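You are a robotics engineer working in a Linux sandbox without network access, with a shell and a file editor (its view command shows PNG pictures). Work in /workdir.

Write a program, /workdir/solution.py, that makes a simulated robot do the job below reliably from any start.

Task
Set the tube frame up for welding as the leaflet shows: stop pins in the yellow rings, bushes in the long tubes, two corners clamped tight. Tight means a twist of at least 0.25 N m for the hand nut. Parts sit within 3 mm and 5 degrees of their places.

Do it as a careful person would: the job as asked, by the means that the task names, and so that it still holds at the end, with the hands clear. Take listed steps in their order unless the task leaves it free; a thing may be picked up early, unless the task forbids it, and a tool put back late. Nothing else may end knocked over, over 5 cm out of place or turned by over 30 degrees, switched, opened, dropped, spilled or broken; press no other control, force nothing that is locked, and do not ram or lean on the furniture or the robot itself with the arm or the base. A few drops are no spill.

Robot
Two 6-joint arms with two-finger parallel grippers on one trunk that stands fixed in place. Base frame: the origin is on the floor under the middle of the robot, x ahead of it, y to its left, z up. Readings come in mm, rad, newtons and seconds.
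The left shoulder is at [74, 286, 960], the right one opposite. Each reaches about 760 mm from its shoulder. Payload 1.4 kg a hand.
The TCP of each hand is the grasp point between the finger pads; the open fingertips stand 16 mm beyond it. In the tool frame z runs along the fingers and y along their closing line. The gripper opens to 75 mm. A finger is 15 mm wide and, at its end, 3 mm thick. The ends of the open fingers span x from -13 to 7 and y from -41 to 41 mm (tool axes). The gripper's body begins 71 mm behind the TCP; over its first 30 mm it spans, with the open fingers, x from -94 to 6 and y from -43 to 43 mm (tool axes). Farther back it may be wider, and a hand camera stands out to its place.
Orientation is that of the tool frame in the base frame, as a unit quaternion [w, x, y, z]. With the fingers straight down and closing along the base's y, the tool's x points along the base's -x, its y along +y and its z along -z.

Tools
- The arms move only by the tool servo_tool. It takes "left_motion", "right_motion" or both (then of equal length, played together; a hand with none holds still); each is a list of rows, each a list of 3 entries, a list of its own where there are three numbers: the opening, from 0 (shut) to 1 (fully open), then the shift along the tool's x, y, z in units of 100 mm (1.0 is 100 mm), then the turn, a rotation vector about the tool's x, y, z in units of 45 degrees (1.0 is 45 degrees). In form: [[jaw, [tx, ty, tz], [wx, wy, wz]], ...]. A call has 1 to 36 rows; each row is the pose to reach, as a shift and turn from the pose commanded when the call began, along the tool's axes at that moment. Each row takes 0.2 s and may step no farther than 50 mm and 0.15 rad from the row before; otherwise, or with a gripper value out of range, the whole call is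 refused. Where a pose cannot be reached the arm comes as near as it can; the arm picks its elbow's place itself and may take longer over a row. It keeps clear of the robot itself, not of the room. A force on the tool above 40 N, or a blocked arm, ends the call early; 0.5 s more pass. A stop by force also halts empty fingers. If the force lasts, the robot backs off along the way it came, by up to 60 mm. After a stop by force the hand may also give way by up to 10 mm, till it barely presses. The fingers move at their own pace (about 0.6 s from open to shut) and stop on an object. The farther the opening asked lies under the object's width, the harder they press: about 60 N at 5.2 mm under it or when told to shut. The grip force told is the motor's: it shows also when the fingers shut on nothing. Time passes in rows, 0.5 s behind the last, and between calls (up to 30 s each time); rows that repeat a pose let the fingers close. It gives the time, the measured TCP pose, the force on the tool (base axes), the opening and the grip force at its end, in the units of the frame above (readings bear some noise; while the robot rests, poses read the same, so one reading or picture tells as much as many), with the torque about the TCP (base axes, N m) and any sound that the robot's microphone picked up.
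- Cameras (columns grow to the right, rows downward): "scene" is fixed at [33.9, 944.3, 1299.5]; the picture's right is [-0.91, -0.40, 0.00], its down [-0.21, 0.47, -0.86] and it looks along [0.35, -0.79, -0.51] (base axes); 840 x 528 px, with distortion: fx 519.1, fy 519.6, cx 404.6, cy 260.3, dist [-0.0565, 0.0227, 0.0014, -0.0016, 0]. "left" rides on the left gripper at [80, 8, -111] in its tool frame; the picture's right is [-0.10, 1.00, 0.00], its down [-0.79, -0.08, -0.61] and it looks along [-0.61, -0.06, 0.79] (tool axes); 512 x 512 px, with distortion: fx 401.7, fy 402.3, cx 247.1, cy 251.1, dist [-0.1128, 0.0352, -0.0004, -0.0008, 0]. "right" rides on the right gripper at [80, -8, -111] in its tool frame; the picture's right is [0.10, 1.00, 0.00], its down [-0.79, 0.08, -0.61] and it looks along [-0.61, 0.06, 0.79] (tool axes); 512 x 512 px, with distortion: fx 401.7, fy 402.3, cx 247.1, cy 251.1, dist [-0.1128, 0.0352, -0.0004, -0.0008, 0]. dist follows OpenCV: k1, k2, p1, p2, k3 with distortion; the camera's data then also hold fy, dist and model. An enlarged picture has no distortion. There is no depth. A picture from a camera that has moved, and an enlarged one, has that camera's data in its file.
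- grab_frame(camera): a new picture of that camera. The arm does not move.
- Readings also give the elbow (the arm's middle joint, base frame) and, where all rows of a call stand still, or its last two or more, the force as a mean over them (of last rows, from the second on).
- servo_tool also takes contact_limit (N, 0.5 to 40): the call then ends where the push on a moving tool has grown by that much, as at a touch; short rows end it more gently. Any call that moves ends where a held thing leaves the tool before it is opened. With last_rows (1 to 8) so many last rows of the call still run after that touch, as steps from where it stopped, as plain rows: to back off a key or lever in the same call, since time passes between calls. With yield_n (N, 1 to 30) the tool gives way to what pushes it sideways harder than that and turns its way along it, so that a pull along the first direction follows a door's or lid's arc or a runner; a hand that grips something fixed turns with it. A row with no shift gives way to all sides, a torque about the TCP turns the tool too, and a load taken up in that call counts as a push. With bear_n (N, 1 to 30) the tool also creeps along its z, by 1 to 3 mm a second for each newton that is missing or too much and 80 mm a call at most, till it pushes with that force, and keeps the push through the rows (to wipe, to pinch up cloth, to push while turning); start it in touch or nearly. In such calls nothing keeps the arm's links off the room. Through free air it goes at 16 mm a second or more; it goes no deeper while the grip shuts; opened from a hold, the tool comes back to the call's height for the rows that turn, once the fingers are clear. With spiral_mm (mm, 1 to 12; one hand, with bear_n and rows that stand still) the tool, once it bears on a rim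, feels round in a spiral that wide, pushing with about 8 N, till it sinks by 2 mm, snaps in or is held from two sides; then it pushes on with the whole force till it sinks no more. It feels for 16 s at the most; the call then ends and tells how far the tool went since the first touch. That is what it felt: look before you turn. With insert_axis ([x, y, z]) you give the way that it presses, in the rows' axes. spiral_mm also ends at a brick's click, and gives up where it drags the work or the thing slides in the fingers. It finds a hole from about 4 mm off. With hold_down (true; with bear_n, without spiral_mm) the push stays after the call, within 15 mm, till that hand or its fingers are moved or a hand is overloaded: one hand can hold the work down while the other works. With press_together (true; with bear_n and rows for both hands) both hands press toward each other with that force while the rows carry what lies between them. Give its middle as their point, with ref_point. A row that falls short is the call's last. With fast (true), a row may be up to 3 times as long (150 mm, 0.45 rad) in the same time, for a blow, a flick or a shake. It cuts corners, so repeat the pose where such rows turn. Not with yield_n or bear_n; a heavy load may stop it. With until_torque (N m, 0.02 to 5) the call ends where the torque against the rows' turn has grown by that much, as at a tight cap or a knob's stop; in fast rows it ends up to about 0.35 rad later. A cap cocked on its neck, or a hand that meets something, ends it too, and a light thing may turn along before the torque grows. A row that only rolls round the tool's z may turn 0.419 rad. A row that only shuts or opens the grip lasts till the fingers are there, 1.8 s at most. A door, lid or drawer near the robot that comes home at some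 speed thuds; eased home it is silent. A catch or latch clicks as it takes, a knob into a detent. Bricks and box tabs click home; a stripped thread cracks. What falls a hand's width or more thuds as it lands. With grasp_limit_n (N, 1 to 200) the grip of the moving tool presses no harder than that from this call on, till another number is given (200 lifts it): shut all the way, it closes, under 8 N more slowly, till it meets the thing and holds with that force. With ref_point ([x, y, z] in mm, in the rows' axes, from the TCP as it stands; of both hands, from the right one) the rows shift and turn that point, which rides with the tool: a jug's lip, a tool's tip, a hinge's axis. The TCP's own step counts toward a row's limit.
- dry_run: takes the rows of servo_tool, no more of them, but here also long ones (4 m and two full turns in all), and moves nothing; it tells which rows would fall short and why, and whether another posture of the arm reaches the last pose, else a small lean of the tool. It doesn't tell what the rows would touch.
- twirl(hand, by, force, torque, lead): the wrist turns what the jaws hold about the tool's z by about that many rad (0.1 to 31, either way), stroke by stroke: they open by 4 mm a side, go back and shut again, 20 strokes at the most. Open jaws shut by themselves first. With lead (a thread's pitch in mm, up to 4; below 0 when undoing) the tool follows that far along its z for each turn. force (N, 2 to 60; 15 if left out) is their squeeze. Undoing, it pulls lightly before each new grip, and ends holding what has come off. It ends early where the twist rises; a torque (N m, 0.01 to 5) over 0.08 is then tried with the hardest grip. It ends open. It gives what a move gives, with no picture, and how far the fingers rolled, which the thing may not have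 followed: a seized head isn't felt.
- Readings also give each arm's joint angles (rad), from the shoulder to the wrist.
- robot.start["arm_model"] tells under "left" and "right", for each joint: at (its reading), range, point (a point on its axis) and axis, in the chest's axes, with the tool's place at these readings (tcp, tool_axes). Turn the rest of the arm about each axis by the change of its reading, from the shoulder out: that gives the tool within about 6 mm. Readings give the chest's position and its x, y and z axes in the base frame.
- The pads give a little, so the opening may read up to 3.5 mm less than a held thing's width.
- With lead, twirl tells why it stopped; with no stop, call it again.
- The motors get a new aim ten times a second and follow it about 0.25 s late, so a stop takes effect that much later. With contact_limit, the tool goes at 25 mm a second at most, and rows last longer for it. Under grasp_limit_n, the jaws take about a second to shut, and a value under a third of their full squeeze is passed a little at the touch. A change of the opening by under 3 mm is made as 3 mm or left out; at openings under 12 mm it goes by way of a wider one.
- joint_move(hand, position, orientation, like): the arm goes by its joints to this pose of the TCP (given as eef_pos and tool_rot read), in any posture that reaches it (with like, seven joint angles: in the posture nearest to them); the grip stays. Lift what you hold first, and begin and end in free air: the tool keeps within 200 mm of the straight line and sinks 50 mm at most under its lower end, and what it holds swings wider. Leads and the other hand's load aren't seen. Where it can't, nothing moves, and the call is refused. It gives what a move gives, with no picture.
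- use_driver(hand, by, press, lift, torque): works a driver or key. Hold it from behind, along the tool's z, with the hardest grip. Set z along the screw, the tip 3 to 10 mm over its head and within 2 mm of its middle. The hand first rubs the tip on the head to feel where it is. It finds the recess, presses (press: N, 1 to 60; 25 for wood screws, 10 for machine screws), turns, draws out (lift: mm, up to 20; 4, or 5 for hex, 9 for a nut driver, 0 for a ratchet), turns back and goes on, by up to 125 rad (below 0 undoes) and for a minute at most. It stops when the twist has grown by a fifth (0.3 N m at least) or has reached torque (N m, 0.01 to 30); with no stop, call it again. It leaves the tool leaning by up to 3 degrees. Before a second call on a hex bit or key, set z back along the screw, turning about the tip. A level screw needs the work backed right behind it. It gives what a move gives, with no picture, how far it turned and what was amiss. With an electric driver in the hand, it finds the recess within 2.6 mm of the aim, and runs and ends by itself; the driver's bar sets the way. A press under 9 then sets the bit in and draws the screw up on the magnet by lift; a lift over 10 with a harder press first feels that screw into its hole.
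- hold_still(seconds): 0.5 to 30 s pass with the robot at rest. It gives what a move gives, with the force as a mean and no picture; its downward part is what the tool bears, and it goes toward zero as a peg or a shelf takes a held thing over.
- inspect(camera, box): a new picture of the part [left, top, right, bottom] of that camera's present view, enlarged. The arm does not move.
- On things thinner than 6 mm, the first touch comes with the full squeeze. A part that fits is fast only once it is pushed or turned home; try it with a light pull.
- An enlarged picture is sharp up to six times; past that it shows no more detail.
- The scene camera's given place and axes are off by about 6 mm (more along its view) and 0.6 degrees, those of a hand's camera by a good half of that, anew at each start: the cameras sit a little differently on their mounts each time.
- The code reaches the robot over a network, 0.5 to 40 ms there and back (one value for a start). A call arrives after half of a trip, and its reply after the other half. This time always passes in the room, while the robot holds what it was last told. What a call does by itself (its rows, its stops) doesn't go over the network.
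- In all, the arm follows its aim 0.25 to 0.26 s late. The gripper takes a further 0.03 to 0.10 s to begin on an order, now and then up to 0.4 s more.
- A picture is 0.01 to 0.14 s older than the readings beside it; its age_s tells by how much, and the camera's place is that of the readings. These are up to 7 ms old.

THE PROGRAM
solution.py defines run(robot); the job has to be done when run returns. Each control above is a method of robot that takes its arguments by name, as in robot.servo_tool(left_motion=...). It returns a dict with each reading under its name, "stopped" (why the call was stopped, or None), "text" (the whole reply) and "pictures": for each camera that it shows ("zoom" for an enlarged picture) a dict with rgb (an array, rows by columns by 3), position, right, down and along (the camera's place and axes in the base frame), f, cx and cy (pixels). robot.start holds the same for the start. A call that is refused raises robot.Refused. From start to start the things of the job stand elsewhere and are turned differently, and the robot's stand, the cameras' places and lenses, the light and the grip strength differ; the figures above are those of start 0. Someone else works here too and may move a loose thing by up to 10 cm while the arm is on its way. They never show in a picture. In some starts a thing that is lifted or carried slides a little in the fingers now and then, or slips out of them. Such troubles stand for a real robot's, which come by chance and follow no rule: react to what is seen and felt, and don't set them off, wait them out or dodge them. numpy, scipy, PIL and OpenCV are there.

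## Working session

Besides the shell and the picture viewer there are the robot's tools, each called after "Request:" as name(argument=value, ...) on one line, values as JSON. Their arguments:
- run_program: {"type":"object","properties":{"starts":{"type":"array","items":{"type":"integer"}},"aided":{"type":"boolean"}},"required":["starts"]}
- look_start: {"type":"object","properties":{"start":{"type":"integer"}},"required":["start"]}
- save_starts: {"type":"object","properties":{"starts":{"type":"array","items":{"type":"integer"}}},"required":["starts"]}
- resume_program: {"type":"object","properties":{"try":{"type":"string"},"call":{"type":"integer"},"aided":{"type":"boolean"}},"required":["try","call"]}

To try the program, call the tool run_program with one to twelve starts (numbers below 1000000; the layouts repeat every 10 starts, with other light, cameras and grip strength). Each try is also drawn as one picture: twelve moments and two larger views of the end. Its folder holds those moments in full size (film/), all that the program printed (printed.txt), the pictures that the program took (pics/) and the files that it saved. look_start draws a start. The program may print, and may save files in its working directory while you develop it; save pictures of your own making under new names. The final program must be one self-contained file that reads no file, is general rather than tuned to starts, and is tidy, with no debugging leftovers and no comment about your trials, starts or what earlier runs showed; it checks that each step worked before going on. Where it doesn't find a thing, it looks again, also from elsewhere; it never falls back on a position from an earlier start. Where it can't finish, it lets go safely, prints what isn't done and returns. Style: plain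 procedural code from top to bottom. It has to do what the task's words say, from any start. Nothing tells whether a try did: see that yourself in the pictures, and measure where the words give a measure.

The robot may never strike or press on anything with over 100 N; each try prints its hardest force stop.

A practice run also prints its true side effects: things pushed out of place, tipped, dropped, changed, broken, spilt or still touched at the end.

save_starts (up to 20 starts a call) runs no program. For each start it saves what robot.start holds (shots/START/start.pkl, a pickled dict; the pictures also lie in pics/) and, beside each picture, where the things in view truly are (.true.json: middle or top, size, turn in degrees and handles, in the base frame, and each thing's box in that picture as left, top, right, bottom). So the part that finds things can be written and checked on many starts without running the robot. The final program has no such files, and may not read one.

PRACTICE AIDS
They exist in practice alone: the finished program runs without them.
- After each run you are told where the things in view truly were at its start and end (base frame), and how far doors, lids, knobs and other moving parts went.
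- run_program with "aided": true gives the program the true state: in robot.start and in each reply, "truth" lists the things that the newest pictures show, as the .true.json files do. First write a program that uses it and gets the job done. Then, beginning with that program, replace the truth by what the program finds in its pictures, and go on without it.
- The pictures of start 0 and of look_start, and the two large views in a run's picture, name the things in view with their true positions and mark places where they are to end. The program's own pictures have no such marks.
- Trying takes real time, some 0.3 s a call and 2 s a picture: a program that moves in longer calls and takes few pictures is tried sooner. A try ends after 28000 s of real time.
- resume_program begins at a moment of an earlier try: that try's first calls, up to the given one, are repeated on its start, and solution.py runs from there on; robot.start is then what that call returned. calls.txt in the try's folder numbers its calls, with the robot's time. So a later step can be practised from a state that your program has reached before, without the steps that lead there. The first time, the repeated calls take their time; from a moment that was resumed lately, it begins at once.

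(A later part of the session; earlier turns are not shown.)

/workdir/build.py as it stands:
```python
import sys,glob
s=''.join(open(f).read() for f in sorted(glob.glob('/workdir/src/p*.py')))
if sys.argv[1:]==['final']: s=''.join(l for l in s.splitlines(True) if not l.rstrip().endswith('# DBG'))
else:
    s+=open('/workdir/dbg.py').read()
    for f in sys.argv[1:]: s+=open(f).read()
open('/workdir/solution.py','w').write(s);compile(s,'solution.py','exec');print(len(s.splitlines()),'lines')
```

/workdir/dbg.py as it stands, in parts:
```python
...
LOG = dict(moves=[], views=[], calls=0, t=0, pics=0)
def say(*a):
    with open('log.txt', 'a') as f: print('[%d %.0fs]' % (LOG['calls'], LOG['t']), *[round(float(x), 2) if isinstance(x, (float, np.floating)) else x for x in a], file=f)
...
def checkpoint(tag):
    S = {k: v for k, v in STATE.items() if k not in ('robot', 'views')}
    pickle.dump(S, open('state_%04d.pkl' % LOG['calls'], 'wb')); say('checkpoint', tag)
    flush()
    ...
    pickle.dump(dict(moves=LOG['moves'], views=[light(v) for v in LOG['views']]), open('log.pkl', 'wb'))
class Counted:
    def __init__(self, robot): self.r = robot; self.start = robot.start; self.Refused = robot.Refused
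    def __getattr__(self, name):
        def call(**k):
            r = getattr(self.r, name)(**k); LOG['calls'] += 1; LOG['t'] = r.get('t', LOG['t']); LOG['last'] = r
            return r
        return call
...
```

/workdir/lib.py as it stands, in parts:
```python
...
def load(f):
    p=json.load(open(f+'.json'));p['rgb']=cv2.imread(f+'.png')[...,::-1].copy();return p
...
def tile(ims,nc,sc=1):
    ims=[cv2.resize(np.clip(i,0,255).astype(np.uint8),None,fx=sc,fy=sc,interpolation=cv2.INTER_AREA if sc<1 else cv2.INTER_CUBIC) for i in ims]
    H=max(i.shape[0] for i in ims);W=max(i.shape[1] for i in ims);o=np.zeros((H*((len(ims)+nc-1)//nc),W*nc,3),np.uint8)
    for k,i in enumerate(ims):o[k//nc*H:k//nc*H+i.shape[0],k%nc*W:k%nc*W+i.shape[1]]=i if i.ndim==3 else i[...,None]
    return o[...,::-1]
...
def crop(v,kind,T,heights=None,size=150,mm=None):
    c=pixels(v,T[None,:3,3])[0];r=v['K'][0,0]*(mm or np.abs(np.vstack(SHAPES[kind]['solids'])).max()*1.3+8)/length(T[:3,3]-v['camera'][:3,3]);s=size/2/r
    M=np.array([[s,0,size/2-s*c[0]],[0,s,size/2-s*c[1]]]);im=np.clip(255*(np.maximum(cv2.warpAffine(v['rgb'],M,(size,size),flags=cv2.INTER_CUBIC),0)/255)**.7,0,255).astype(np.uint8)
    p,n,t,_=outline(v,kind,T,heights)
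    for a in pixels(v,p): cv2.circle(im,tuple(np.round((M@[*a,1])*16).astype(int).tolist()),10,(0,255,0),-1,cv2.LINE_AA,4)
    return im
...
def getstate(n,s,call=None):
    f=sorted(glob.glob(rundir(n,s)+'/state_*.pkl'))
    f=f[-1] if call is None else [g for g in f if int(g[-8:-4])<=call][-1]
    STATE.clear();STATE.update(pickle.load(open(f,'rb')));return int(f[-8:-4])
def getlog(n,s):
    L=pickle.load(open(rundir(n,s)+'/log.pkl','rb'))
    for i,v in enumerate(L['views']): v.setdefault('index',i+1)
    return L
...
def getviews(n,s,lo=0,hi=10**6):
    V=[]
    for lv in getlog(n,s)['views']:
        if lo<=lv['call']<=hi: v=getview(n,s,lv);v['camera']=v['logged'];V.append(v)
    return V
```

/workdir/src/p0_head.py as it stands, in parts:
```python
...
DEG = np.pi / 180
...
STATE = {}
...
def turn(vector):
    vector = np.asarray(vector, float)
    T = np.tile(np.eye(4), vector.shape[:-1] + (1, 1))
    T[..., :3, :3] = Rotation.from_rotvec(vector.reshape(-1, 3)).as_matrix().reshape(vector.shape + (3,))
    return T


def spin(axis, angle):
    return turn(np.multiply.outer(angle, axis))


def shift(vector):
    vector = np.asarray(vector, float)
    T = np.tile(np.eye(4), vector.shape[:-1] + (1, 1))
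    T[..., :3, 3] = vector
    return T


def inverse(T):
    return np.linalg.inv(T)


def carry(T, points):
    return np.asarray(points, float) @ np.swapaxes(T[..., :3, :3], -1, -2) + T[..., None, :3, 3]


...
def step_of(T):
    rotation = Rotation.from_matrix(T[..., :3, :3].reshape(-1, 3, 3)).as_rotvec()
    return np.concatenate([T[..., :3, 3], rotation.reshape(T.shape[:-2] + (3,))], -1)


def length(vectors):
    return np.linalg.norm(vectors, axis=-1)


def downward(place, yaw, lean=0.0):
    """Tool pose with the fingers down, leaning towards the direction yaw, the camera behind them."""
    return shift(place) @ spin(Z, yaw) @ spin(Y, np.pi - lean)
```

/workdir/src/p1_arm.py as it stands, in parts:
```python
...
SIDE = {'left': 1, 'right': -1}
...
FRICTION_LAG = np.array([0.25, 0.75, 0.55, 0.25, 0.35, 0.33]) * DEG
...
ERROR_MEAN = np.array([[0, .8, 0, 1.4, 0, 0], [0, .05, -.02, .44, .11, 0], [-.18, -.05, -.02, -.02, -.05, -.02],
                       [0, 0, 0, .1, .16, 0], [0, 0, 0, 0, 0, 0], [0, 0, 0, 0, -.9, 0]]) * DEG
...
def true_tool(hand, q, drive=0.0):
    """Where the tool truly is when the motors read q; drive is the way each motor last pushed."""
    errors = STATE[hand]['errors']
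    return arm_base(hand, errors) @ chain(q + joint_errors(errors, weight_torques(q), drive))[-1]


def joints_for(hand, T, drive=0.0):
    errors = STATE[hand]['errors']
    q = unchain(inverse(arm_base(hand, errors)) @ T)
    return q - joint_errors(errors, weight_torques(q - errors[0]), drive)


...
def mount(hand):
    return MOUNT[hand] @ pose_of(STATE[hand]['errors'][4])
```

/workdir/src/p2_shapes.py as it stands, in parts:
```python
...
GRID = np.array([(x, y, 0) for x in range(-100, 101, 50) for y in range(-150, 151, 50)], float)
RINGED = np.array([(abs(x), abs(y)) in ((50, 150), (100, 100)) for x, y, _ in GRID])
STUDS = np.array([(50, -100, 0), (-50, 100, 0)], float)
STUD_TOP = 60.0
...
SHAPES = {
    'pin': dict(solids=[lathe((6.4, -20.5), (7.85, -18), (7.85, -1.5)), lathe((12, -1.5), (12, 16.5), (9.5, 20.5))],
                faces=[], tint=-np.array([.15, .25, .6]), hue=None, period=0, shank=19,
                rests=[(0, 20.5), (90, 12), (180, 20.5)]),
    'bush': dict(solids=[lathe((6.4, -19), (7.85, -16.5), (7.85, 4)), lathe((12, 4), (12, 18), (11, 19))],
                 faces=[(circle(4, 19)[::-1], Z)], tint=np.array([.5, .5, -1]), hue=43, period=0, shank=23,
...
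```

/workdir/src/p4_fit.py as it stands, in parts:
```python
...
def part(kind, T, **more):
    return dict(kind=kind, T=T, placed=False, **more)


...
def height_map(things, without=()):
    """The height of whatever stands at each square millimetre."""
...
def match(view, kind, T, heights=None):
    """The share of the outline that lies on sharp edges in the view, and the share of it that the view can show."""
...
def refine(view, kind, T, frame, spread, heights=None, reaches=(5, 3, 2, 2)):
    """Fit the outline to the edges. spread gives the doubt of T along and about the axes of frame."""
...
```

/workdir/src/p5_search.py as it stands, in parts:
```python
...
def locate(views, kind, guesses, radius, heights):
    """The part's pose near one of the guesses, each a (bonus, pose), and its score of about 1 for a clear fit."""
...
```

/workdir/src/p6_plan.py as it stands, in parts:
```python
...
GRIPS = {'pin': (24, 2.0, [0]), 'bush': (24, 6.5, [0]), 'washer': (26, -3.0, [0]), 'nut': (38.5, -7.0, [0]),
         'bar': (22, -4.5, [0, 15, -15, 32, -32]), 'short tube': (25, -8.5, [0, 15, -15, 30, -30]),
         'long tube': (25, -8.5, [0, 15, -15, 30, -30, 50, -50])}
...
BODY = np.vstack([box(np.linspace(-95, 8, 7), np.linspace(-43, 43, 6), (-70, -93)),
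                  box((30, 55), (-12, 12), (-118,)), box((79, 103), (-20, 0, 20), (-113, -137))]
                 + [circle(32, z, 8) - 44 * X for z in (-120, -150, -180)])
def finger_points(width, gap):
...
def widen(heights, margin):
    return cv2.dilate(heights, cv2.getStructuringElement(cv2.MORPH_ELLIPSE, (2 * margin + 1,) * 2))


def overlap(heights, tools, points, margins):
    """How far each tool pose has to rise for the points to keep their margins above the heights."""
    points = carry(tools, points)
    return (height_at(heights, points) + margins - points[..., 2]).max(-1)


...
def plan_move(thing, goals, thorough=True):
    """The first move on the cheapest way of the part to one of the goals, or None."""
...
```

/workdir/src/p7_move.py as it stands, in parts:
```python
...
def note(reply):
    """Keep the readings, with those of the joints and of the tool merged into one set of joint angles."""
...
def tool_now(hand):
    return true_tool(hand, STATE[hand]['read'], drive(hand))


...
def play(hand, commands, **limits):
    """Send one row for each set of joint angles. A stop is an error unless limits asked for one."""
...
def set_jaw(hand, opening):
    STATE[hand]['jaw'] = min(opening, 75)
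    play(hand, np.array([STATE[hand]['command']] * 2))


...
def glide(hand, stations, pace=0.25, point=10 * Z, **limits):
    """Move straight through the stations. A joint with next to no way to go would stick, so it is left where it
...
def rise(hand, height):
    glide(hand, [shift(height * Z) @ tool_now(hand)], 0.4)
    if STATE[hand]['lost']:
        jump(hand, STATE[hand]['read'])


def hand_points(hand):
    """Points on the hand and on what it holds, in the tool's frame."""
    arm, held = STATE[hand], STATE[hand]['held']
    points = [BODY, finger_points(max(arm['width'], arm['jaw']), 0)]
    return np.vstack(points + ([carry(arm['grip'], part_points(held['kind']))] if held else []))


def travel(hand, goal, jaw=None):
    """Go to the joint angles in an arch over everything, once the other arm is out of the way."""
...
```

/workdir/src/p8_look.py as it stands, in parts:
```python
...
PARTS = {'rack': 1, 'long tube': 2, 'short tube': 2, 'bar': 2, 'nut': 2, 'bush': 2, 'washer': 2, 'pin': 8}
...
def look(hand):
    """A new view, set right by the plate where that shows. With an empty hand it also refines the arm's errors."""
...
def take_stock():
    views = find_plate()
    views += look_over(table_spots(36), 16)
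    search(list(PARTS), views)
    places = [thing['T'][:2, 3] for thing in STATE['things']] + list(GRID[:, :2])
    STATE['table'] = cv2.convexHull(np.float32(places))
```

View /tmp/m.png

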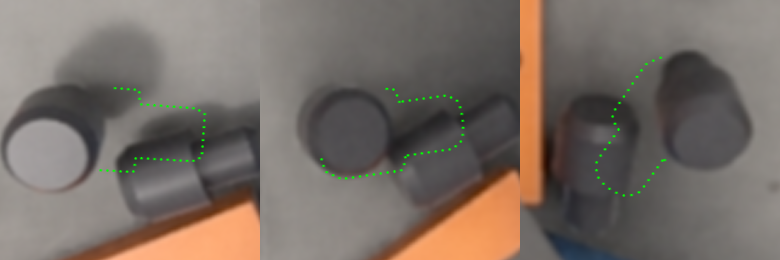

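```bash
cd /workdir; cat > src/p9_job.py <<'E'


# ---------------------------------------------------------------- taking and setting parts

def hover(hand, tool, points, least):
    """Joint angles above the tool pose, clear of everything. The wrist stands a little off, so that it has to
    move on the way down and cannot stick beside its aim."""
    heights = widen(height_map(STATE['things'], [STATE[hand]['held']]), 18)
    q = joints_for(hand, shift(max(least, overlap(heights, tool, points, 16)) * Z) @ tool)
    return q + np.where(q >= joints_for(hand, tool), 1, -1) * [0, 0, 0, 0, 1.7 * DEG, 1.7 * DEG]


def as_arm_sees(view):
    """Takes poses found in the view into the frame in which the arm's model places the tool."""
    return true_tool(view['hand'], view['q'], view['drive']) @ mount(view['hand']) @ inverse(view['camera'])


def centred(kind, grip):
    """The part's pose in the tool's frame once the fingers have squared it between them."""
    across = Y * np.sign(grip[1, 1])
    if SHAPES[kind]['period'] == 0:
        across = grip[1, :3] * [1, 1, 0] / length(grip[1, :2])
    grip = turn(np.cross(grip[:3, :3] @ across, Y)) @ grip
    grip[1, 3] = 0
    return grip


def take(thing, move):
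    """Look at the part once more and grasp it. False if it is not where it was, or not in the hand after."""
    hand, kind = move['hand'], thing['kind']
    arm, width, tool = STATE[hand], GRIPS[kind][0], move['taken'] @ move['grasp']
    opening = width + 2 * move['gaps'][0]
    travel(hand, hover(hand, tool, np.vstack([BODY, finger_points(opening, 0)]), 35), opening)
    view = look(hand)
    score, T = locate([view], kind, [(0, thing['T'])], 9, height_map(STATE['things'], [thing]))
    change = T @ inverse(thing['T'])
    say('seen', kind, score, step_of(inverse(thing['T']) @ T)[3:] / DEG, T[:3, 3] - thing['T'][:3, 3])  # DBG
    if score < 0.5:
        return False
    thing['T'] = T
    taken = as_arm_sees(view) @ change @ move['taken']
    tool = taken @ move['grasp']
    glide(hand, [shift(24 * Z) @ tool, tool])
    say('at grasp', off(hand, tool))  # DBG
    set_jaw(hand, 0)
    say('closed', arm['width'], off(hand, tool))  # DBG
    if not -4.5 < arm['width'] - width < 2:
        set_jaw(hand, opening)
        rise(hand, 40)
        return False
    arm.update(held=thing, grip=centred(kind, inverse(tool_now(hand)) @ taken))
    rise(hand, 30)
    return True


def feel_grip(hand, view):
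    """Correct the held part's pose in the hand by the view."""
    arm = STATE[hand]
    kind, tool = arm['held']['kind'], view['camera'] @ inverse(mount(hand))
    T = tool @ arm['grip']
    frame = shift(carry(tool, [10 * Z])[0]) @ turn(step_of(tool)[3:])
    T = refine(view, kind, T, frame, [1.0, 0.6, 1.0, 0.005, 0.02, 0.005], None, (8, 5, 3, 2, 2))
    say('grip', match(view, kind, tool @ arm['grip'])[0], match(view, kind, T), step_of(inverse(frame) @ T @ inverse(tool @ arm['grip']) @ frame) / [1, 1, 1, DEG, DEG, DEG])  # DBG
    arm['grip'] = inverse(tool) @ T


def depth_of(kind, place):
    """How far the part slides into or onto something until it rests at the place."""
    if 'shank' in SHAPES[kind] and place[2, 2] > 0.9:
        return SHAPES[kind]['shank']
    if length(place[:2, 3] - STUDS[:, :2]).min() < 5:
        return STUD_TOP - place[2, 3] + SHAPES[kind]['rests'][0][1]
    return 0


def put(move):
    """Set the held part down at its place. False if it would not go in."""
    hand = move['hand']
    arm = STATE[hand]
    thing, kind = arm['held'], arm['held']['kind']
    depth = depth_of(kind, move['place'])
    for attempt in range(4):
        travel(hand, hover(hand, move['left'] @ inverse(arm['grip']), hand_points(hand), depth + 18))
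        view = look(hand)
        feel_grip(hand, view)
        tool = as_arm_sees(view) @ move['left'] @ inverse(arm['grip'])
        foot = carry(arm['grip'], [-SHAPES[kind]['rests'][0][1] * Z])[0]
        first = depth - 10 if depth > 12 else -2
        glide(hand, [shift((depth + 4) * Z) @ tool, shift(first * Z) @ tool], 0.2, foot)
        say('entered', off(hand, shift(first * Z) @ tool, foot), (arm['command'] - arm['read']) / DEG)  # DBG
        short = (tool_now(hand) - tool)[2, 3]
        if depth > 12 and short < first + 4:
            glide(hand, [shift(-(short + 2) * Z) @ tool_now(hand)], 0.2, foot)
            say('seated', off(hand, tool, foot), (arm['command'] - arm['read']) / DEG)  # DBG
            short = (tool_now(hand) - tool)[2, 3]
        if short < 4:
            thing['T'], arm['held'] = move['place'], None
            set_jaw(hand, GRIPS[kind][0] + 2 * move['gaps'][1])
            say('released', off(hand, tool, foot))  # DBG
            rise(hand, 35)
            return True
        rise(hand, 20 + depth - short)
    return False


def goals_of(kind):
    if kind == 'pin':
        return [shift(hole + 1.5 * Z) for hole in GRID[RINGED]]
    if kind == 'long tube':
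        return [spin(Z, angle) @ shift([0, 75, 12.5]) for angle in (np.pi / 2, -np.pi / 2)]
    if kind == 'short tube':
        return [spin(Z, angle) @ shift([0, 125, 12.5]) for angle in (0, np.pi)]
    if kind == 'bush':
        return [shift(tube['T'][:3, 3] * [1, 1, 0] + 21 * Z) for tube in STATE['things'] if tube['kind'] == 'long tube']
    return [shift(stud + {'bar': 32, 'washer': 43.5, 'nut': 75}[kind] * Z) @ spin(Z, np.pi / 4) for stud in STUDS]


def set_all(kind):
    for _ in range(4 * PARTS[kind]):
        things = [thing for thing in STATE['things'] if thing['kind'] == kind]
        goals = [goal for goal in goals_of(kind)
                 if not any(thing['placed'] and length((thing['T'] - goal)[:2, 3]) < 20 for thing in things)]
        if not goals:
            return
        checkpoint(kind)  # DBG
        loose = [thing for thing in things if not thing['placed']]
        for thorough in (False, True):
            moves = [(move, thing) for thing in loose for move in [plan_move(thing, goals, thorough)] if move]
            if moves and min(move['cost'] for move, _ in moves) < 3.5:
                break
        move, thing = min(moves, key=lambda pair: pair[0]['cost'])
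        say('MOVE', kind, thing['T'][:2, 3], move['place'][:2, 3], describe(move))  # DBG
        if take(thing, move):
            if not put(move):
                raise RuntimeError('no way in')
            thing['placed'] = move['final']
            look(move['hand'])  # DBG


def assemble():
    for kind in ('pin', 'long tube', 'short tube', 'bush', 'bar', 'washer', 'nut'):
        set_all(kind)


def run(robot):
    STATE.clear()
    STATE.update(robot=robot, floor=shift([0, 0, -770]), things=[], eyes=[np.zeros(3)])
    for hand in SIDE:
        STATE[hand] = dict(name=hand, errors=ERROR_MEAN.copy(), sightings=[], jaw=75, held=None, parked=True)
    note(robot.start)
    take_stock()
    assemble()
E
python3 - <<'E'
s=open('/workdir/dbg.py').read()
s=s.replace("class Counted","""def off(hand, tool, point=10 * Z):
    T = tool_now(hand); d = carry(T, [point])[0] - carry(tool, [point])[0]
    x = tool[:3, 1] * [1, 1, 0]; x /= length(x)
    return np.r_[d @ np.cross(x, Z), d @ x, d[2], step_of(inverse(tool) @ T)[3:] / DEG]
def describe(m):
    f = lambda T: '%d/%d' % (np.degrees(np.arccos(-(T @ m['grasp'])[2, 2])) * -np.sign((T @ m['grasp'])[2, 0] + 1e-6), np.degrees(np.arcsin((T @ m['grasp'])[2, 1])))
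    return '%s %.1f [%s>%s gaps %s]' % (m['hand'], m['cost'], f(m['taken']), f(m['left']), m['gaps'])
def resume(robot, path, calls):
    STATE.update(pickle.load(open(path, 'rb'))); STATE['robot'] = robot; LOG['calls'] = calls; note(robot.start)
class Counted""")
open('/workdir/dbg.py','w').write(s)
from lib import *
S=pickle.load(open('st1.pkl','rb'))
S['things']+=[part('pin',shift([-164,-126,-15.5])),part('pin',shift([17,-330,-24])@spin(Z,111*DEG)@spin(X,-np.pi/2))]
print(S['things'][-1]['T'])
pickle.dump(S,open('st1b.pkl','wb'))
E
cat > r.py <<'E'
def _run(robot):
    resume(robot, '/workdir/st1b.pkl', 83)
    PARTS['pin'] = 1
    set_all('pin')
E
python3 build.py r.py
```

```text
[[  -0.36   -0.     -0.93   17.  ]
 [   0.93   -0.     -0.36 -330.  ]
 [   0.     -1.      0.    -24.  ]
 [   0.      0.      0.      1.  ]]
1363 lines
```

Request:
resume_program(try="009_start1", call=83)

```text
start 1: the program ran to its end; ended at 172 s after 8 calls; force stops 0; side effects: none; picture: runs/010_start1/film.png
truly, at the start (base frame, mm): stop pin middle [541.0, -132.0, 760.0], turned -175.0 degrees; stop pin middle [216.0, -325.0, 760.0], turned -23.0 degrees; stop pin middle [246.0, -605.0, 760.0], turned -60.0 degrees; stop pin middle [360.0, -516.0, 760.0], turned 117.0 degrees; stop pin middle [393.0, -661.0, 760.0], turned -72.0 degrees; stop pin middle [545.0, -694.0, 760.0], turned -104.0 degrees; stop pin middle [310.0, -542.0, 760.0], turned -137.0 degrees; stop pin middle [397.0, -530.0, 752.0], turned 111.0 degrees; long tube middle [414.0, 91.0, 752.0], turned 180.0 degrees; long tube middle [380.0, 20.0, 752.0], turned -5.0 degrees; short tube middle [440.0, 313.0, 752.0], turned -137.0 degrees; short tube middle [500.0, 167.0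, 752.0], turned -21.0 degrees; bronze bush middle [597.0, -565.0, 759.0], turned -21.0 degrees; clamp bar middle [435.0, -753.0, 747.0], turned -110.0 degrees; thick washer middle [337.0, -719.0, 744.0], turned -161.0 degrees; bronze bush middle [301.0, -397.0, 759.0], turned -28.0 degrees
truly, at the end (base frame, mm): stop pin middle [541.0, -132.0, 760.0], turned -175.0 degrees; stop pin middle [216.0, -325.0, 760.0], turned -23.0 degrees; stop pin middle [246.0, -605.0, 760.0], turned -60.0 degrees; stop pin middle [360.0, -516.0, 760.0], turned 117.0 degrees; stop pin middle [393.0, -661.0, 760.0], turned -72.0 degrees; stop pin middle [545.0, -694.0, 760.0], turned -104.0 degrees; stop pin middle [310.0, -542.0, 760.0], turned -137.0 degrees; stop pin middle [397.0, -530.0, 752.0], turned 111.0 degrees; long tube middle [414.0, 91.0, 752.0], turned 180.0 degrees; long tube middle [380.0, 20.0, 752.0], turned -5.0 degrees; short tube middle [440.0, 313.0, 752.0], turned -137.0 degrees; short tube middle [500.0, 167.0, 752.0], turned -21.0 degrees; bronze bush middle [597.0, -565.0, 759.0], turned -21.0 degrees; clamp bar middle [435.0, -753.0, 747.0], turned -110.0 degrees; thick washer middle [337.0, -719.0, 744.0], turned -161.0 degrees; bronze bush middle [301.0, -397.0, 759.0], turned -28.0 degrees
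```

```bash
cd /workdir; cat runs/010_start1/log.txt; tail -12 runs/010_start1/calls.txt
```

```text
[83 0s] checkpoint pin
[83 0s] MOVE pin [-164. -126.] [-100. -100.] right 0.0 [0/0>0/0 gaps [8, 8]]
[85 160s] seen pin 0.41 [ 0.  0. -0.] [1.23 0.88 0.15]
[85 160s] checkpoint pin
[85 160s] MOVE pin [-164. -126.] [-100. -100.] right 0.0 [0/0>0/0 gaps [8, 8]]
[87 164s] seen pin 0.42 [-0.  0. -0.] [1.13 1.34 0.16]
[87 164s] checkpoint pin
[87 164s] MOVE pin [-164. -126.] [-100. -100.] right 0.0 [0/0>0/0 gaps [8, 8]]
[89 168s] seen pin 0.42 [-0. -0.  0.] [ 1.39  0.73 -0.07]
[89 168s] checkpoint pin
[89 168s] MOVE pin [-164. -126.] [-100. -100.] right 0.0 [0/0>0/0 gaps [8, 8]]
[91 172s] seen pin 0.42 [-0. -0. -0.] [ 1.36  1.04 -0.14]
[91 172s] checkpoint end
80 153.2 s servo_tool
81 153.2 s grab_frame
82 156.1 s servo_tool
83 156.1 s grab_frame
84 160.5 s servo_tool
85 160.5 s grab_frame
86 164.1 s servo_tool
87 164.1 s grab_frame
88 167.9 s servo_tool
89 167.9 s grab_frame
90 171.6 s servo_tool
91 171.6 s grab_frame
```

```bash
cd /workdir; ls runs/010_start1/pics; python3 - <<'E'
from lib import *
getstate(10,1);V=getviews(10,1);t=[t for t in STATE['things'] if t['kind']=='pin'][-2];H=height_map(STATE['things'],[t])
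v=V[0];sc,T=locate([v],'pin',[(0,t['T'])],9,H);print(sc,T[:3,3])
cv2.imwrite('/tmp/m.png',tile([v['rgb']*(.6+.4*v['free'][...,None]),crop(v,'pin',T,H,560,35)],2,.8))
E
```

```text
104_right.json
104_right.png
106_right.json
106_right.png
109_right.json
109_right.png
111_right.json
111_right.png
113_right.json
113_right.png
0.053811216802293366 [-157.27 -121.83  -15.45]
```

View /tmp/m.png

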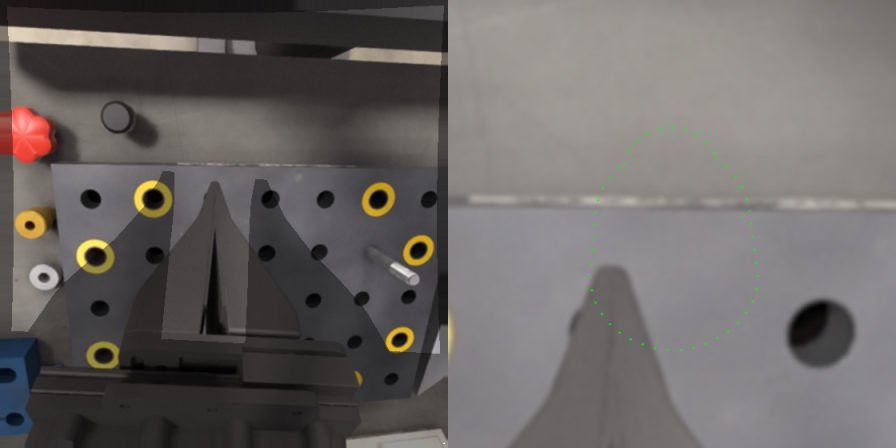

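```bash
cd /workdir; sed -i "s/v.setdefault('index',i+1)/v.setdefault('index',i+1-len(L['views']))/" lib.py; python3 - <<'E'
from lib import *
getstate(10,1);V=getviews(10,1);t=[t for t in STATE['things'] if t['kind']=='pin'][-2];H=height_map(STATE['things'],[t])
v=V[0];sc,T=locate([v],'pin',[(0,t['T'])],9,H);print(sc,T[:3,3])
cv2.imwrite('/tmp/m.png',tile([v['rgb']*(.6+.4*v['free'][...,None]),crop(v,'pin',T,H,560,35)],2,.8))
E
```

```text
0.4064655919483716 [-162.77 -125.12  -15.35]
```

View /tmp/m.png

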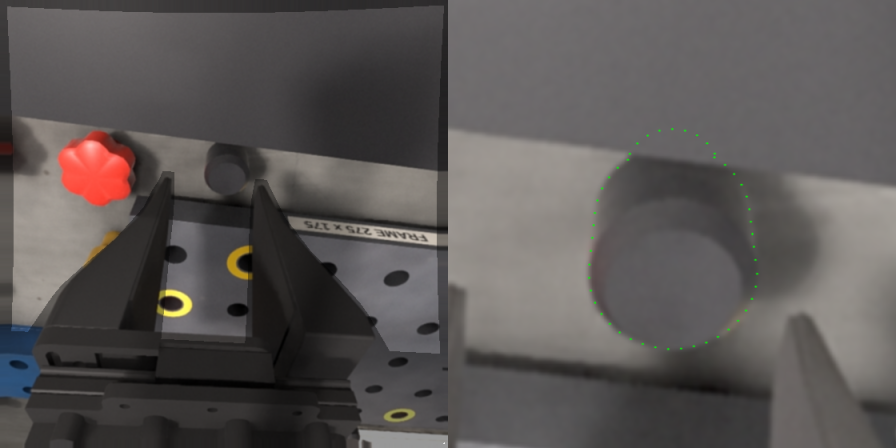

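```bash
cd /workdir; sed -i 's/    if score < 0.5:/    if score < 0.3:/' src/p9_job.py; python3 build.py r.py
```

```text
1363 lines
```

Request:
resume_program(try="009_start1", call=83)

```text
start 1: the program ran to its end; ended at 193 s after 22 calls; force stops 0; side effects: ff stop1 is still touched; picture: runs/011_start1/film.png
truly, at the start (base frame, mm): stop pin middle [541.0, -132.0, 760.0], turned -175.0 degrees; stop pin middle [216.0, -325.0, 760.0], turned -23.0 degrees; stop pin middle [246.0, -605.0, 760.0], turned -60.0 degrees; stop pin middle [360.0, -516.0, 760.0], turned 117.0 degrees; stop pin middle [393.0, -661.0, 760.0], turned -72.0 degrees; stop pin middle [545.0, -694.0, 760.0], turned -104.0 degrees; stop pin middle [310.0, -542.0, 760.0], turned -137.0 degrees; stop pin middle [397.0, -530.0, 752.0], turned 111.0 degrees; long tube middle [414.0, 91.0, 752.0], turned 180.0 degrees; long tube middle [380.0, 20.0, 752.0], turned -5.0 degrees; short tube middle [440.0, 313.0, 752.0], turned -137.0 degrees; short tube middle [500.0, 167.0, 752.0], turned -21.0 degrees; bronze bush middle [597.0, -565.0, 759.0], turned -21.0 degrees; clamp bar middle [435.0, -753.0, 747.0], turned -110.0 degrees; thick washer middle [337.0, -719.0, 744.0], turned -161.0 degrees; bronze bush middle [301.0, -397.0, 759.0], turned -28.0 degrees
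truly, at the end (base frame, mm): stop pin middle [541.0, -132.0, 760.0], turned -175.0 degrees; stop pin middle [280.0, -300.0, 814.0], turned -23.0 degrees; stop pin middle [246.0, -605.0, 760.0], turned -60.0 degrees; stop pin middle [360.0, -516.0, 760.0], turned 117.0 degrees; stop pin middle [393.0, -661.0, 760.0], turned -72.0 degrees; stop pin middle [545.0, -694.0, 760.0], turned -104.0 degrees; stop pin middle [310.0, -542.0, 760.0], turned -137.0 degrees; stop pin middle [397.0, -530.0, 752.0], turned 111.0 degrees; long tube middle [414.0, 91.0, 752.0], turned 180.0 degrees; long tube middle [380.0, 20.0, 752.0], turned -5.0 degrees; short tube middle [440.0, 313.0, 752.0], turned -137.0 degrees; short tube middle [500.0, 167.0, 752.0], turned -21.0 degrees; bronze bush middle [597.0, -565.0, 759.0], turned -21.0 degrees; clamp bar middle [435.0, -753.0, 747.0], turned -110.0 degrees; thick washer middle [337.0, -719.0, 744.0], turned -161.0 degrees; bronze bush middle [301.0, -397.0, 759.0], turned -28.0 degrees
Traceback (most recent call last):
  File "solution.py", line 1357, in run
    try: _run(Counted(robot))
         ~~~~^^^^^^^^^^^^^^^^
  File "solution.py", line 1363, in _run
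    set_all('pin')
    ~~~~~~~^^^^^^^
  File "solution.py", line 1299, in set_all
    raise RuntimeError('no way in')
RuntimeError: no way in
```

```bash
cd /workdir; grep -v checkpoint runs/011_start1/log.txt
```

```text
[83 0s] MOVE pin [-164. -126.] [-100. -100.] right 0.0 [0/0>0/0 gaps [8, 8]]
[85 161s] seen pin 0.44 [0. 0. 0.] [1.13 0.33 0.2 ]
[86 163s] at grasp [-2.68  0.7  -1.05 -0.58  0.68  0.21]
[87 164s] closed 23.0 [-3.71  1.27 -1.65 -0.93  0.69  0.3 ]
[89 168s] REPLY right hand out of reach, approached as far as the arm can: row 2 (row 2: the arm would meet the robot's body; short by 9.0 mm and 0.0 rad) | right joints allow a turn about the tool's z of: [0.0, -1.92]
[91 168s] sight [-0.66  0.16 -0.39 -0.14 -0.18 -0.08]
[91 168s] grip 0.72 (0.66026839041238, np.float64(0.5294117647058824)) [ 0.69 -0.   -0.45  0.26  0.06  0.01]
[92 171s] entered [-1.47  0.11  8.82 -0.3   0.19 -0.12] [ 0.18  2.34  1.11 -2.6  -0.42  0.49]
[95 175s] sight [ 0.14  0.46 -0.32  0.01  0.04 -0.08]
[95 175s] grip 0.95 (0.9625674685804982, np.float64(0.5294117647058824)) [ 0.23 -0.04 -0.44  0.19 -0.6   0.01]
[96 178s] entered [-2.66 -0.63  8.81  0.31  0.42  0.07] [ 0.12  2.29  1.09 -2.78 -0.55  0.22]
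[99 182s] sight [ 0.52  0.42 -0.08 -0.01  0.15 -0.04]
[99 182s] grip 0.77 (0.7755109320141368, np.float64(0.52)) [ 0.16 -0.03 -0.17  0.06 -0.15 -0.  ]
[100 184s] entered [-2.76 -0.92  9.03  0.22  0.52 -0.08] [ 0.11  2.26  1.17 -2.91 -0.37  0.52]
[103 188s] sight [ 0.27 -0.29 -0.3   0.05  0.04  0.08]
[103 188s] grip 0.71 (0.7058960647600961, np.float64(0.52)) [-0.   -0.02  0.04  0.15 -0.11  0.  ]
[104 191s] entered [-1.26 -0.68  9.03  0.55  0.41  0.01] [-0.12  2.09  1.42 -2.88 -0.64  0.16]
[105 193s] Traceback (most recent call last):
  File "solution.py", line 1357, in run
    try: _run(Counted(robot))
         ~~~~^^^^^^^^^^^^^^^^
  File "solution.py", line 1363, in _run
    set_all('pin')
    ~~~~~~~^^^^^^^
  File "solution.py", line 1299, in set_all
    raise RuntimeError('no way in')
RuntimeError: no way in
```

```bash
cd /workdir; cat > t26.py <<'E'
from lib import *
for n,s in((9,0),(9,1)):
  L=getlog(n,s)['moves']
  for h in SIDE:
    M=[m for m in L if m['hand']==h];print(s,h,len(M))
    C=np.array([m['commands'][-1] for m in M]);R=np.array([m['read'] for m in M]);D=np.array([m['commands'][-1]-m['commands'][-4] for m in M])/DEG;e=(C-R)/DEG
    for j in range(6):
        p,q=D[:,j]>1,D[:,j]<-1
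        print('  J%d +: %.2f±%.2f  -: %.2f±%.2f'%(j+1,e[p,j].mean(),e[p,j].std(),e[q,j].mean(),e[q,j].std()),end='')
    print()
for m in getlog(11,1)['moves'][:8]: print(m['call'],len(m['commands']),'dcmd',(m['commands'][-1]-m['before'])/DEG,'lag',(m['commands'][-1]-m['read'])/DEG,'q',m['read']/DEG,m['force'])
E
python3 t26.py
```

```text
0 left 25
  J1 +: 0.24±0.09  -: -0.27±0.15  J2 +: 0.66±0.13  -: -0.64±0.26  J3 +: 0.30±0.21  -: -0.54±0.14  J4 +: 0.19±0.21  -: -0.26±0.33  J5 +: 0.25±0.19  -: -0.40±0.10  J6 +: 0.39±0.08  -: -0.39±0.18
0 right 21
  J1 +: 0.31±0.12  -: -0.20±0.10  J2 +: 0.67±0.29  -: -0.62±0.19  J3 +: 0.52±0.19  -: -0.86±0.41  J4 +: 0.43±0.41  -: -0.37±0.17  J5 +: 0.44±0.14  -: -0.41±0.15  J6 +: 0.38±0.23  -: -0.35±0.10
1 left 22
  J1 +: 0.20±0.09  -: -0.25±0.16  J2 +: 0.68±0.16  -: -0.50±0.16  J3 +: 0.28±0.12  -: -0.33±0.30  J4 +: 0.15±0.14  -: -0.20±0.13  J5 +: 0.27±0.12  -: -0.39±0.18  J6 +: 0.25±0.12  -: -0.34±0.07
1 right 21
  J1 +: 0.18±0.09  -: -0.24±0.11  J2 +: 0.46±0.30  -: -0.63±0.36  J3 +: 0.47±0.30  -: -0.37±0.25  J4 +: 0.28±0.21  -: -0.37±0.33  J5 +: 0.37±0.09  -: -0.40±0.11  J6 +: 0.34±0.18  -: -0.43±0.14
84 9 dcmd [-11.48 -17.44  36.88 -41.8    8.64 -14.97] lag [ 0.07 -0.61  0.46 -0.35  0.6   0.1 ] q [ -7.09   0.19 146.63  34.38  93.    -7.62] [1.4, 1.0, -1.0]
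86 10 dcmd [  0.     9.63   2.91 -11.1   -2.96   2.28] lag [-0.01  0.23  0.56 -0.55 -0.37  0.26] q [ -7.01   8.99 149.45  23.48  91.01  -5.5 ] [-0.2, 0.3, 1.7]
87 2 dcmd [0. 0. 0. 0. 0. 0.] lag [ 0.09  0.23  0.33 -0.38 -0.06  0.37] q [ -7.11   8.99 149.68  23.3   90.7   -5.61] [-0.3, 1.1, 2.8]
88 8 dcmd [ 0.   -8.07 -3.46 10.32  0.    0.  ] lag [-0.12 -0.74 -0.23  0.22 -0.16  0.07] q [ -6.9    1.9  146.78  33.02  90.8   -5.31] [-0.3, -0.5, -2.3]
89 8 dcmd [  7.75   9.58 -16.32   8.04   2.82   5.94] lag [  7.7   10.06 -16.35   7.72   2.68   6.07] q [ -6.97   0.68 146.59  33.56  90.78  -5.37] [0.2, -0.1, -2.5]
92 10 dcmd [ 0.    5.53  3.12 -7.46 -2.59  1.84] lag [ 0.18  2.34  1.11 -2.6  -0.42  0.49] q [  0.31  13.17 132.79  36.18  90.94   1.71] [-1.3, -0.2, 12.8]
93 7 dcmd [ 0.   -6.48 -3.73  8.3   0.    0.  ] lag [ 0.1  -0.97 -0.32  0.28 -0.28  0.2 ] q [  0.39  10.   130.5   41.59  90.8    2.  ] [0.3, -0.8, -2.5]
94 5 dcmd [-0.07  0.12  0.24 -1.24  2.68 -2.35] lag [ 0.11 -0.46 -0.09  0.15  0.49 -0.24] q [  0.3    9.62 130.5   40.49  92.72   0.11] [0.7, -0.4, -1.5]
```

```bash
cd /workdir; cat > r.py <<'E'
def _run(robot):
    resume(robot, '/workdir/st1b.pkl', 83)
    h = 'right'; a = STATE[h]
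    for xy, lean in (((-100, -20), 0), ((100, 30), 25)):
        goal = downward([*xy, 45], 0.25, lean * DEG); qg = joints_for(h, goal)
        up = hover(h, goal, hand_points(h), 25); travel(h, up, 0)
        way = np.sign(qg - up); say('dq', (qg - up) / DEG)
        for mode, n, extra in (('ease', 6, 0), ('ease', 3, 0), ('step', 1, 1), ('slow', 12, 0), ('big', 4, 0)):
            E = []; C = []
            for k in range(5):
                start = qg + (up - qg) * (2 if mode == 'big' else 1) - way * FRICTION_LAG; end = qg + way * FRICTION_LAG
                play(h, np.linspace(a['command'], start, 5)[1:])
                s = np.linspace(0, 1, n + 1)[1:, None]; s = s * s * (3 - 2 * s)
                if mode == 'step': s = np.array([[.5], [1]])
                play(h, start + s * (end - start)); r0 = a['read']
                play(h, np.array([end] * 2)); E.append(np.r_[(end - a['read']) / DEG, off(h, goal)[:3]]); C.append((a['read'] - r0) / DEG)
            say(mode, n, 'lag/off', np.mean(E, 0), 'sd', np.std(E, 0), 'creep', np.abs(C).max(0))
E
python3 build.py r.py; cat > q.sh <<'E'
#!/bin/bash
# show the log of the newest run(s)
n=$(ls /workdir/runs | tail -1 | cut -c1-3); for d in /workdir/runs/${n}_*; do echo "== $d"; grep -v checkpoint $d/log.txt; done; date
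E
chmod +x q.sh
```

```text
1376 lines
```

Request:
resume_program(try="009_start1", call=83)

```text
start 1: the program ran to its end; ended at 355 s after 152 calls; force stops 0; side effects: none; picture: runs/012_start1/film.png
truly, at the start (base frame, mm): stop pin middle [541.0, -132.0, 760.0], turned -175.0 degrees; stop pin middle [216.0, -325.0, 760.0], turned -23.0 degrees; stop pin middle [246.0, -605.0, 760.0], turned -60.0 degrees; stop pin middle [360.0, -516.0, 760.0], turned 117.0 degrees; stop pin middle [393.0, -661.0, 760.0], turned -72.0 degrees; stop pin middle [545.0, -694.0, 760.0], turned -104.0 degrees; stop pin middle [310.0, -542.0, 760.0], turned -137.0 degrees; stop pin middle [397.0, -530.0, 752.0], turned 111.0 degrees; long tube middle [414.0, 91.0, 752.0], turned 180.0 degrees; long tube middle [380.0, 20.0, 752.0], turned -5.0 degrees; short tube middle [440.0, 313.0, 752.0], turned -137.0 degrees; short tube middle [500.0, 167.0, 752.0], turned -21.0 degrees; bronze bush middle [597.0, -565.0, 759.0], turned -21.0 degrees; clamp bar middle [435.0, -753.0, 747.0], turned -110.0 degrees; thick washer middle [337.0, -719.0, 744.0], turned -161.0 degrees; bronze bush middle [301.0, -397.0, 759.0], turned -28.0 degrees
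truly, at the end (base frame, mm): stop pin middle [541.0, -132.0, 760.0], turned -175.0 degrees; stop pin middle [216.0, -325.0, 760.0], turned -23.0 degrees; stop pin middle [246.0, -605.0, 760.0], turned -60.0 degrees; stop pin middle [360.0, -516.0, 760.0], turned 117.0 degrees; stop pin middle [393.0, -661.0, 760.0], turned -72.0 degrees; stop pin middle [545.0, -694.0, 760.0], turned -104.0 degrees; stop pin middle [310.0, -542.0, 760.0], turned -137.0 degrees; stop pin middle [397.0, -530.0, 752.0], turned 111.0 degrees; long tube middle [414.0, 91.0, 752.0], turned 180.0 degrees; long tube middle [380.0, 20.0, 752.0], turned -5.0 degrees; short tube middle [440.0, 313.0, 752.0], turned -137.0 degrees; short tube middle [500.0, 167.0, 752.0], turned -21.0 degrees; bronze bush middle [597.0, -565.0, 759.0], turned -21.0 degrees; clamp bar middle [435.0, -753.0, 747.0], turned -110.0 degrees; thick washer middle [337.0, -719.0, 744.0], turned -161.0 degrees; bronze bush middle [301.0, -397.0, 759.0], turned -28.0 degrees
```

```bash
cd /workdir; ./q.sh
```

```text
== /workdir/runs/012_start1
[84 159s] dq [ 0.04  3.41  2.63 -6.06 -1.7   1.74]
[99 178s] ease 6 lag/off [ 0.18  0.73  0.15 -0.2  -0.41  0.41 -2.43 -0.87 -1.  ] sd [0.15 0.21 0.26 0.26 0.11 0.15 0.54 0.85 0.29] creep [0.2  0.01 0.12 0.11 0.03 0.18]
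[114 195s] ease 3 lag/off [ 0.2   0.64  0.18 -0.27 -0.39  0.44 -2.74 -1.05 -1.17] sd [0.07 0.1  0.17 0.21 0.09 0.1  0.64 0.49 0.27] creep [0.07 0.02 0.14 0.1  0.06 0.06]
[129 211s] step 1 lag/off [ 0.36  0.61  0.12 -0.2  -0.28  0.51 -2.92 -1.54 -1.54] sd [0.12 0.2  0.26 0.26 0.08 0.17 0.82 0.67 0.81] creep [0.04 0.01 0.2  0.07 0.07 0.02]
[144 237s] slow 12 lag/off [ 0.36  0.61  0.04 -0.06 -0.43  0.6  -2.79 -2.07 -1.89] sd [0.14 0.14 0.19 0.17 0.13 0.14 1.2  0.71 0.9 ] creep [0.09 0.19 0.05 0.02 0.41 0.07]
[159 255s] big 4 lag/off [ 0.41  0.62  0.18 -0.22 -0.37  0.54 -2.51 -2.   -1.3 ] sd [0.17 0.14 0.17 0.14 0.08 0.15 0.55 0.85 0.33] creep [0.11 0.01 0.07 0.01 0.08 0.02]
[160 258s] dq [ 0.03  2.51  2.34 -4.87  1.71  1.73]
[175 278s] ease 6 lag/off [ 0.36  0.79  0.23 -0.34  0.48  0.58 -2.28 -2.08 -1.04] sd [0.04 0.09 0.2  0.15 0.1  0.17 0.99 0.46 0.75] creep [0.03 0.05 0.05 0.11 0.   0.05]
[190 295s] ease 3 lag/off [ 0.36  0.75  0.16 -0.28  0.4   0.49 -2.55 -2.25 -1.59] sd [0.05 0.08 0.21 0.27 0.07 0.1  0.42 0.61 0.29] creep [0.08 0.02 0.02 0.05 0.04 0.03]
[205 311s] step 1 lag/off [ 0.34  0.78  0.07 -0.2   0.47  0.52 -2.72 -1.88 -1.76] sd [0.05 0.08 0.18 0.23 0.05 0.18 0.68 0.55 0.2 ] creep [0.03 0.03 0.07 0.08 0.11 0.12]
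[220 337s] slow 12 lag/off [ 0.36  0.77  0.19 -0.2   0.41  0.56 -1.93 -2.27 -1.21] sd [0.06 0.03 0.12 0.15 0.19 0.14 0.37 0.51 0.43] creep [0.12 0.06 0.02 0.01 0.09 0.04]
[235 355s] big 4 lag/off [ 0.46  0.69  0.46 -0.62  0.58  0.75 -2.2  -2.67 -0.95] sd [0.04 0.19 0.26 0.23 0.09 0.08 0.74 0.32 1.05] creep [0.06 0.26 0.08 0.37 0.1  0.01]
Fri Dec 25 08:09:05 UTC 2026
```

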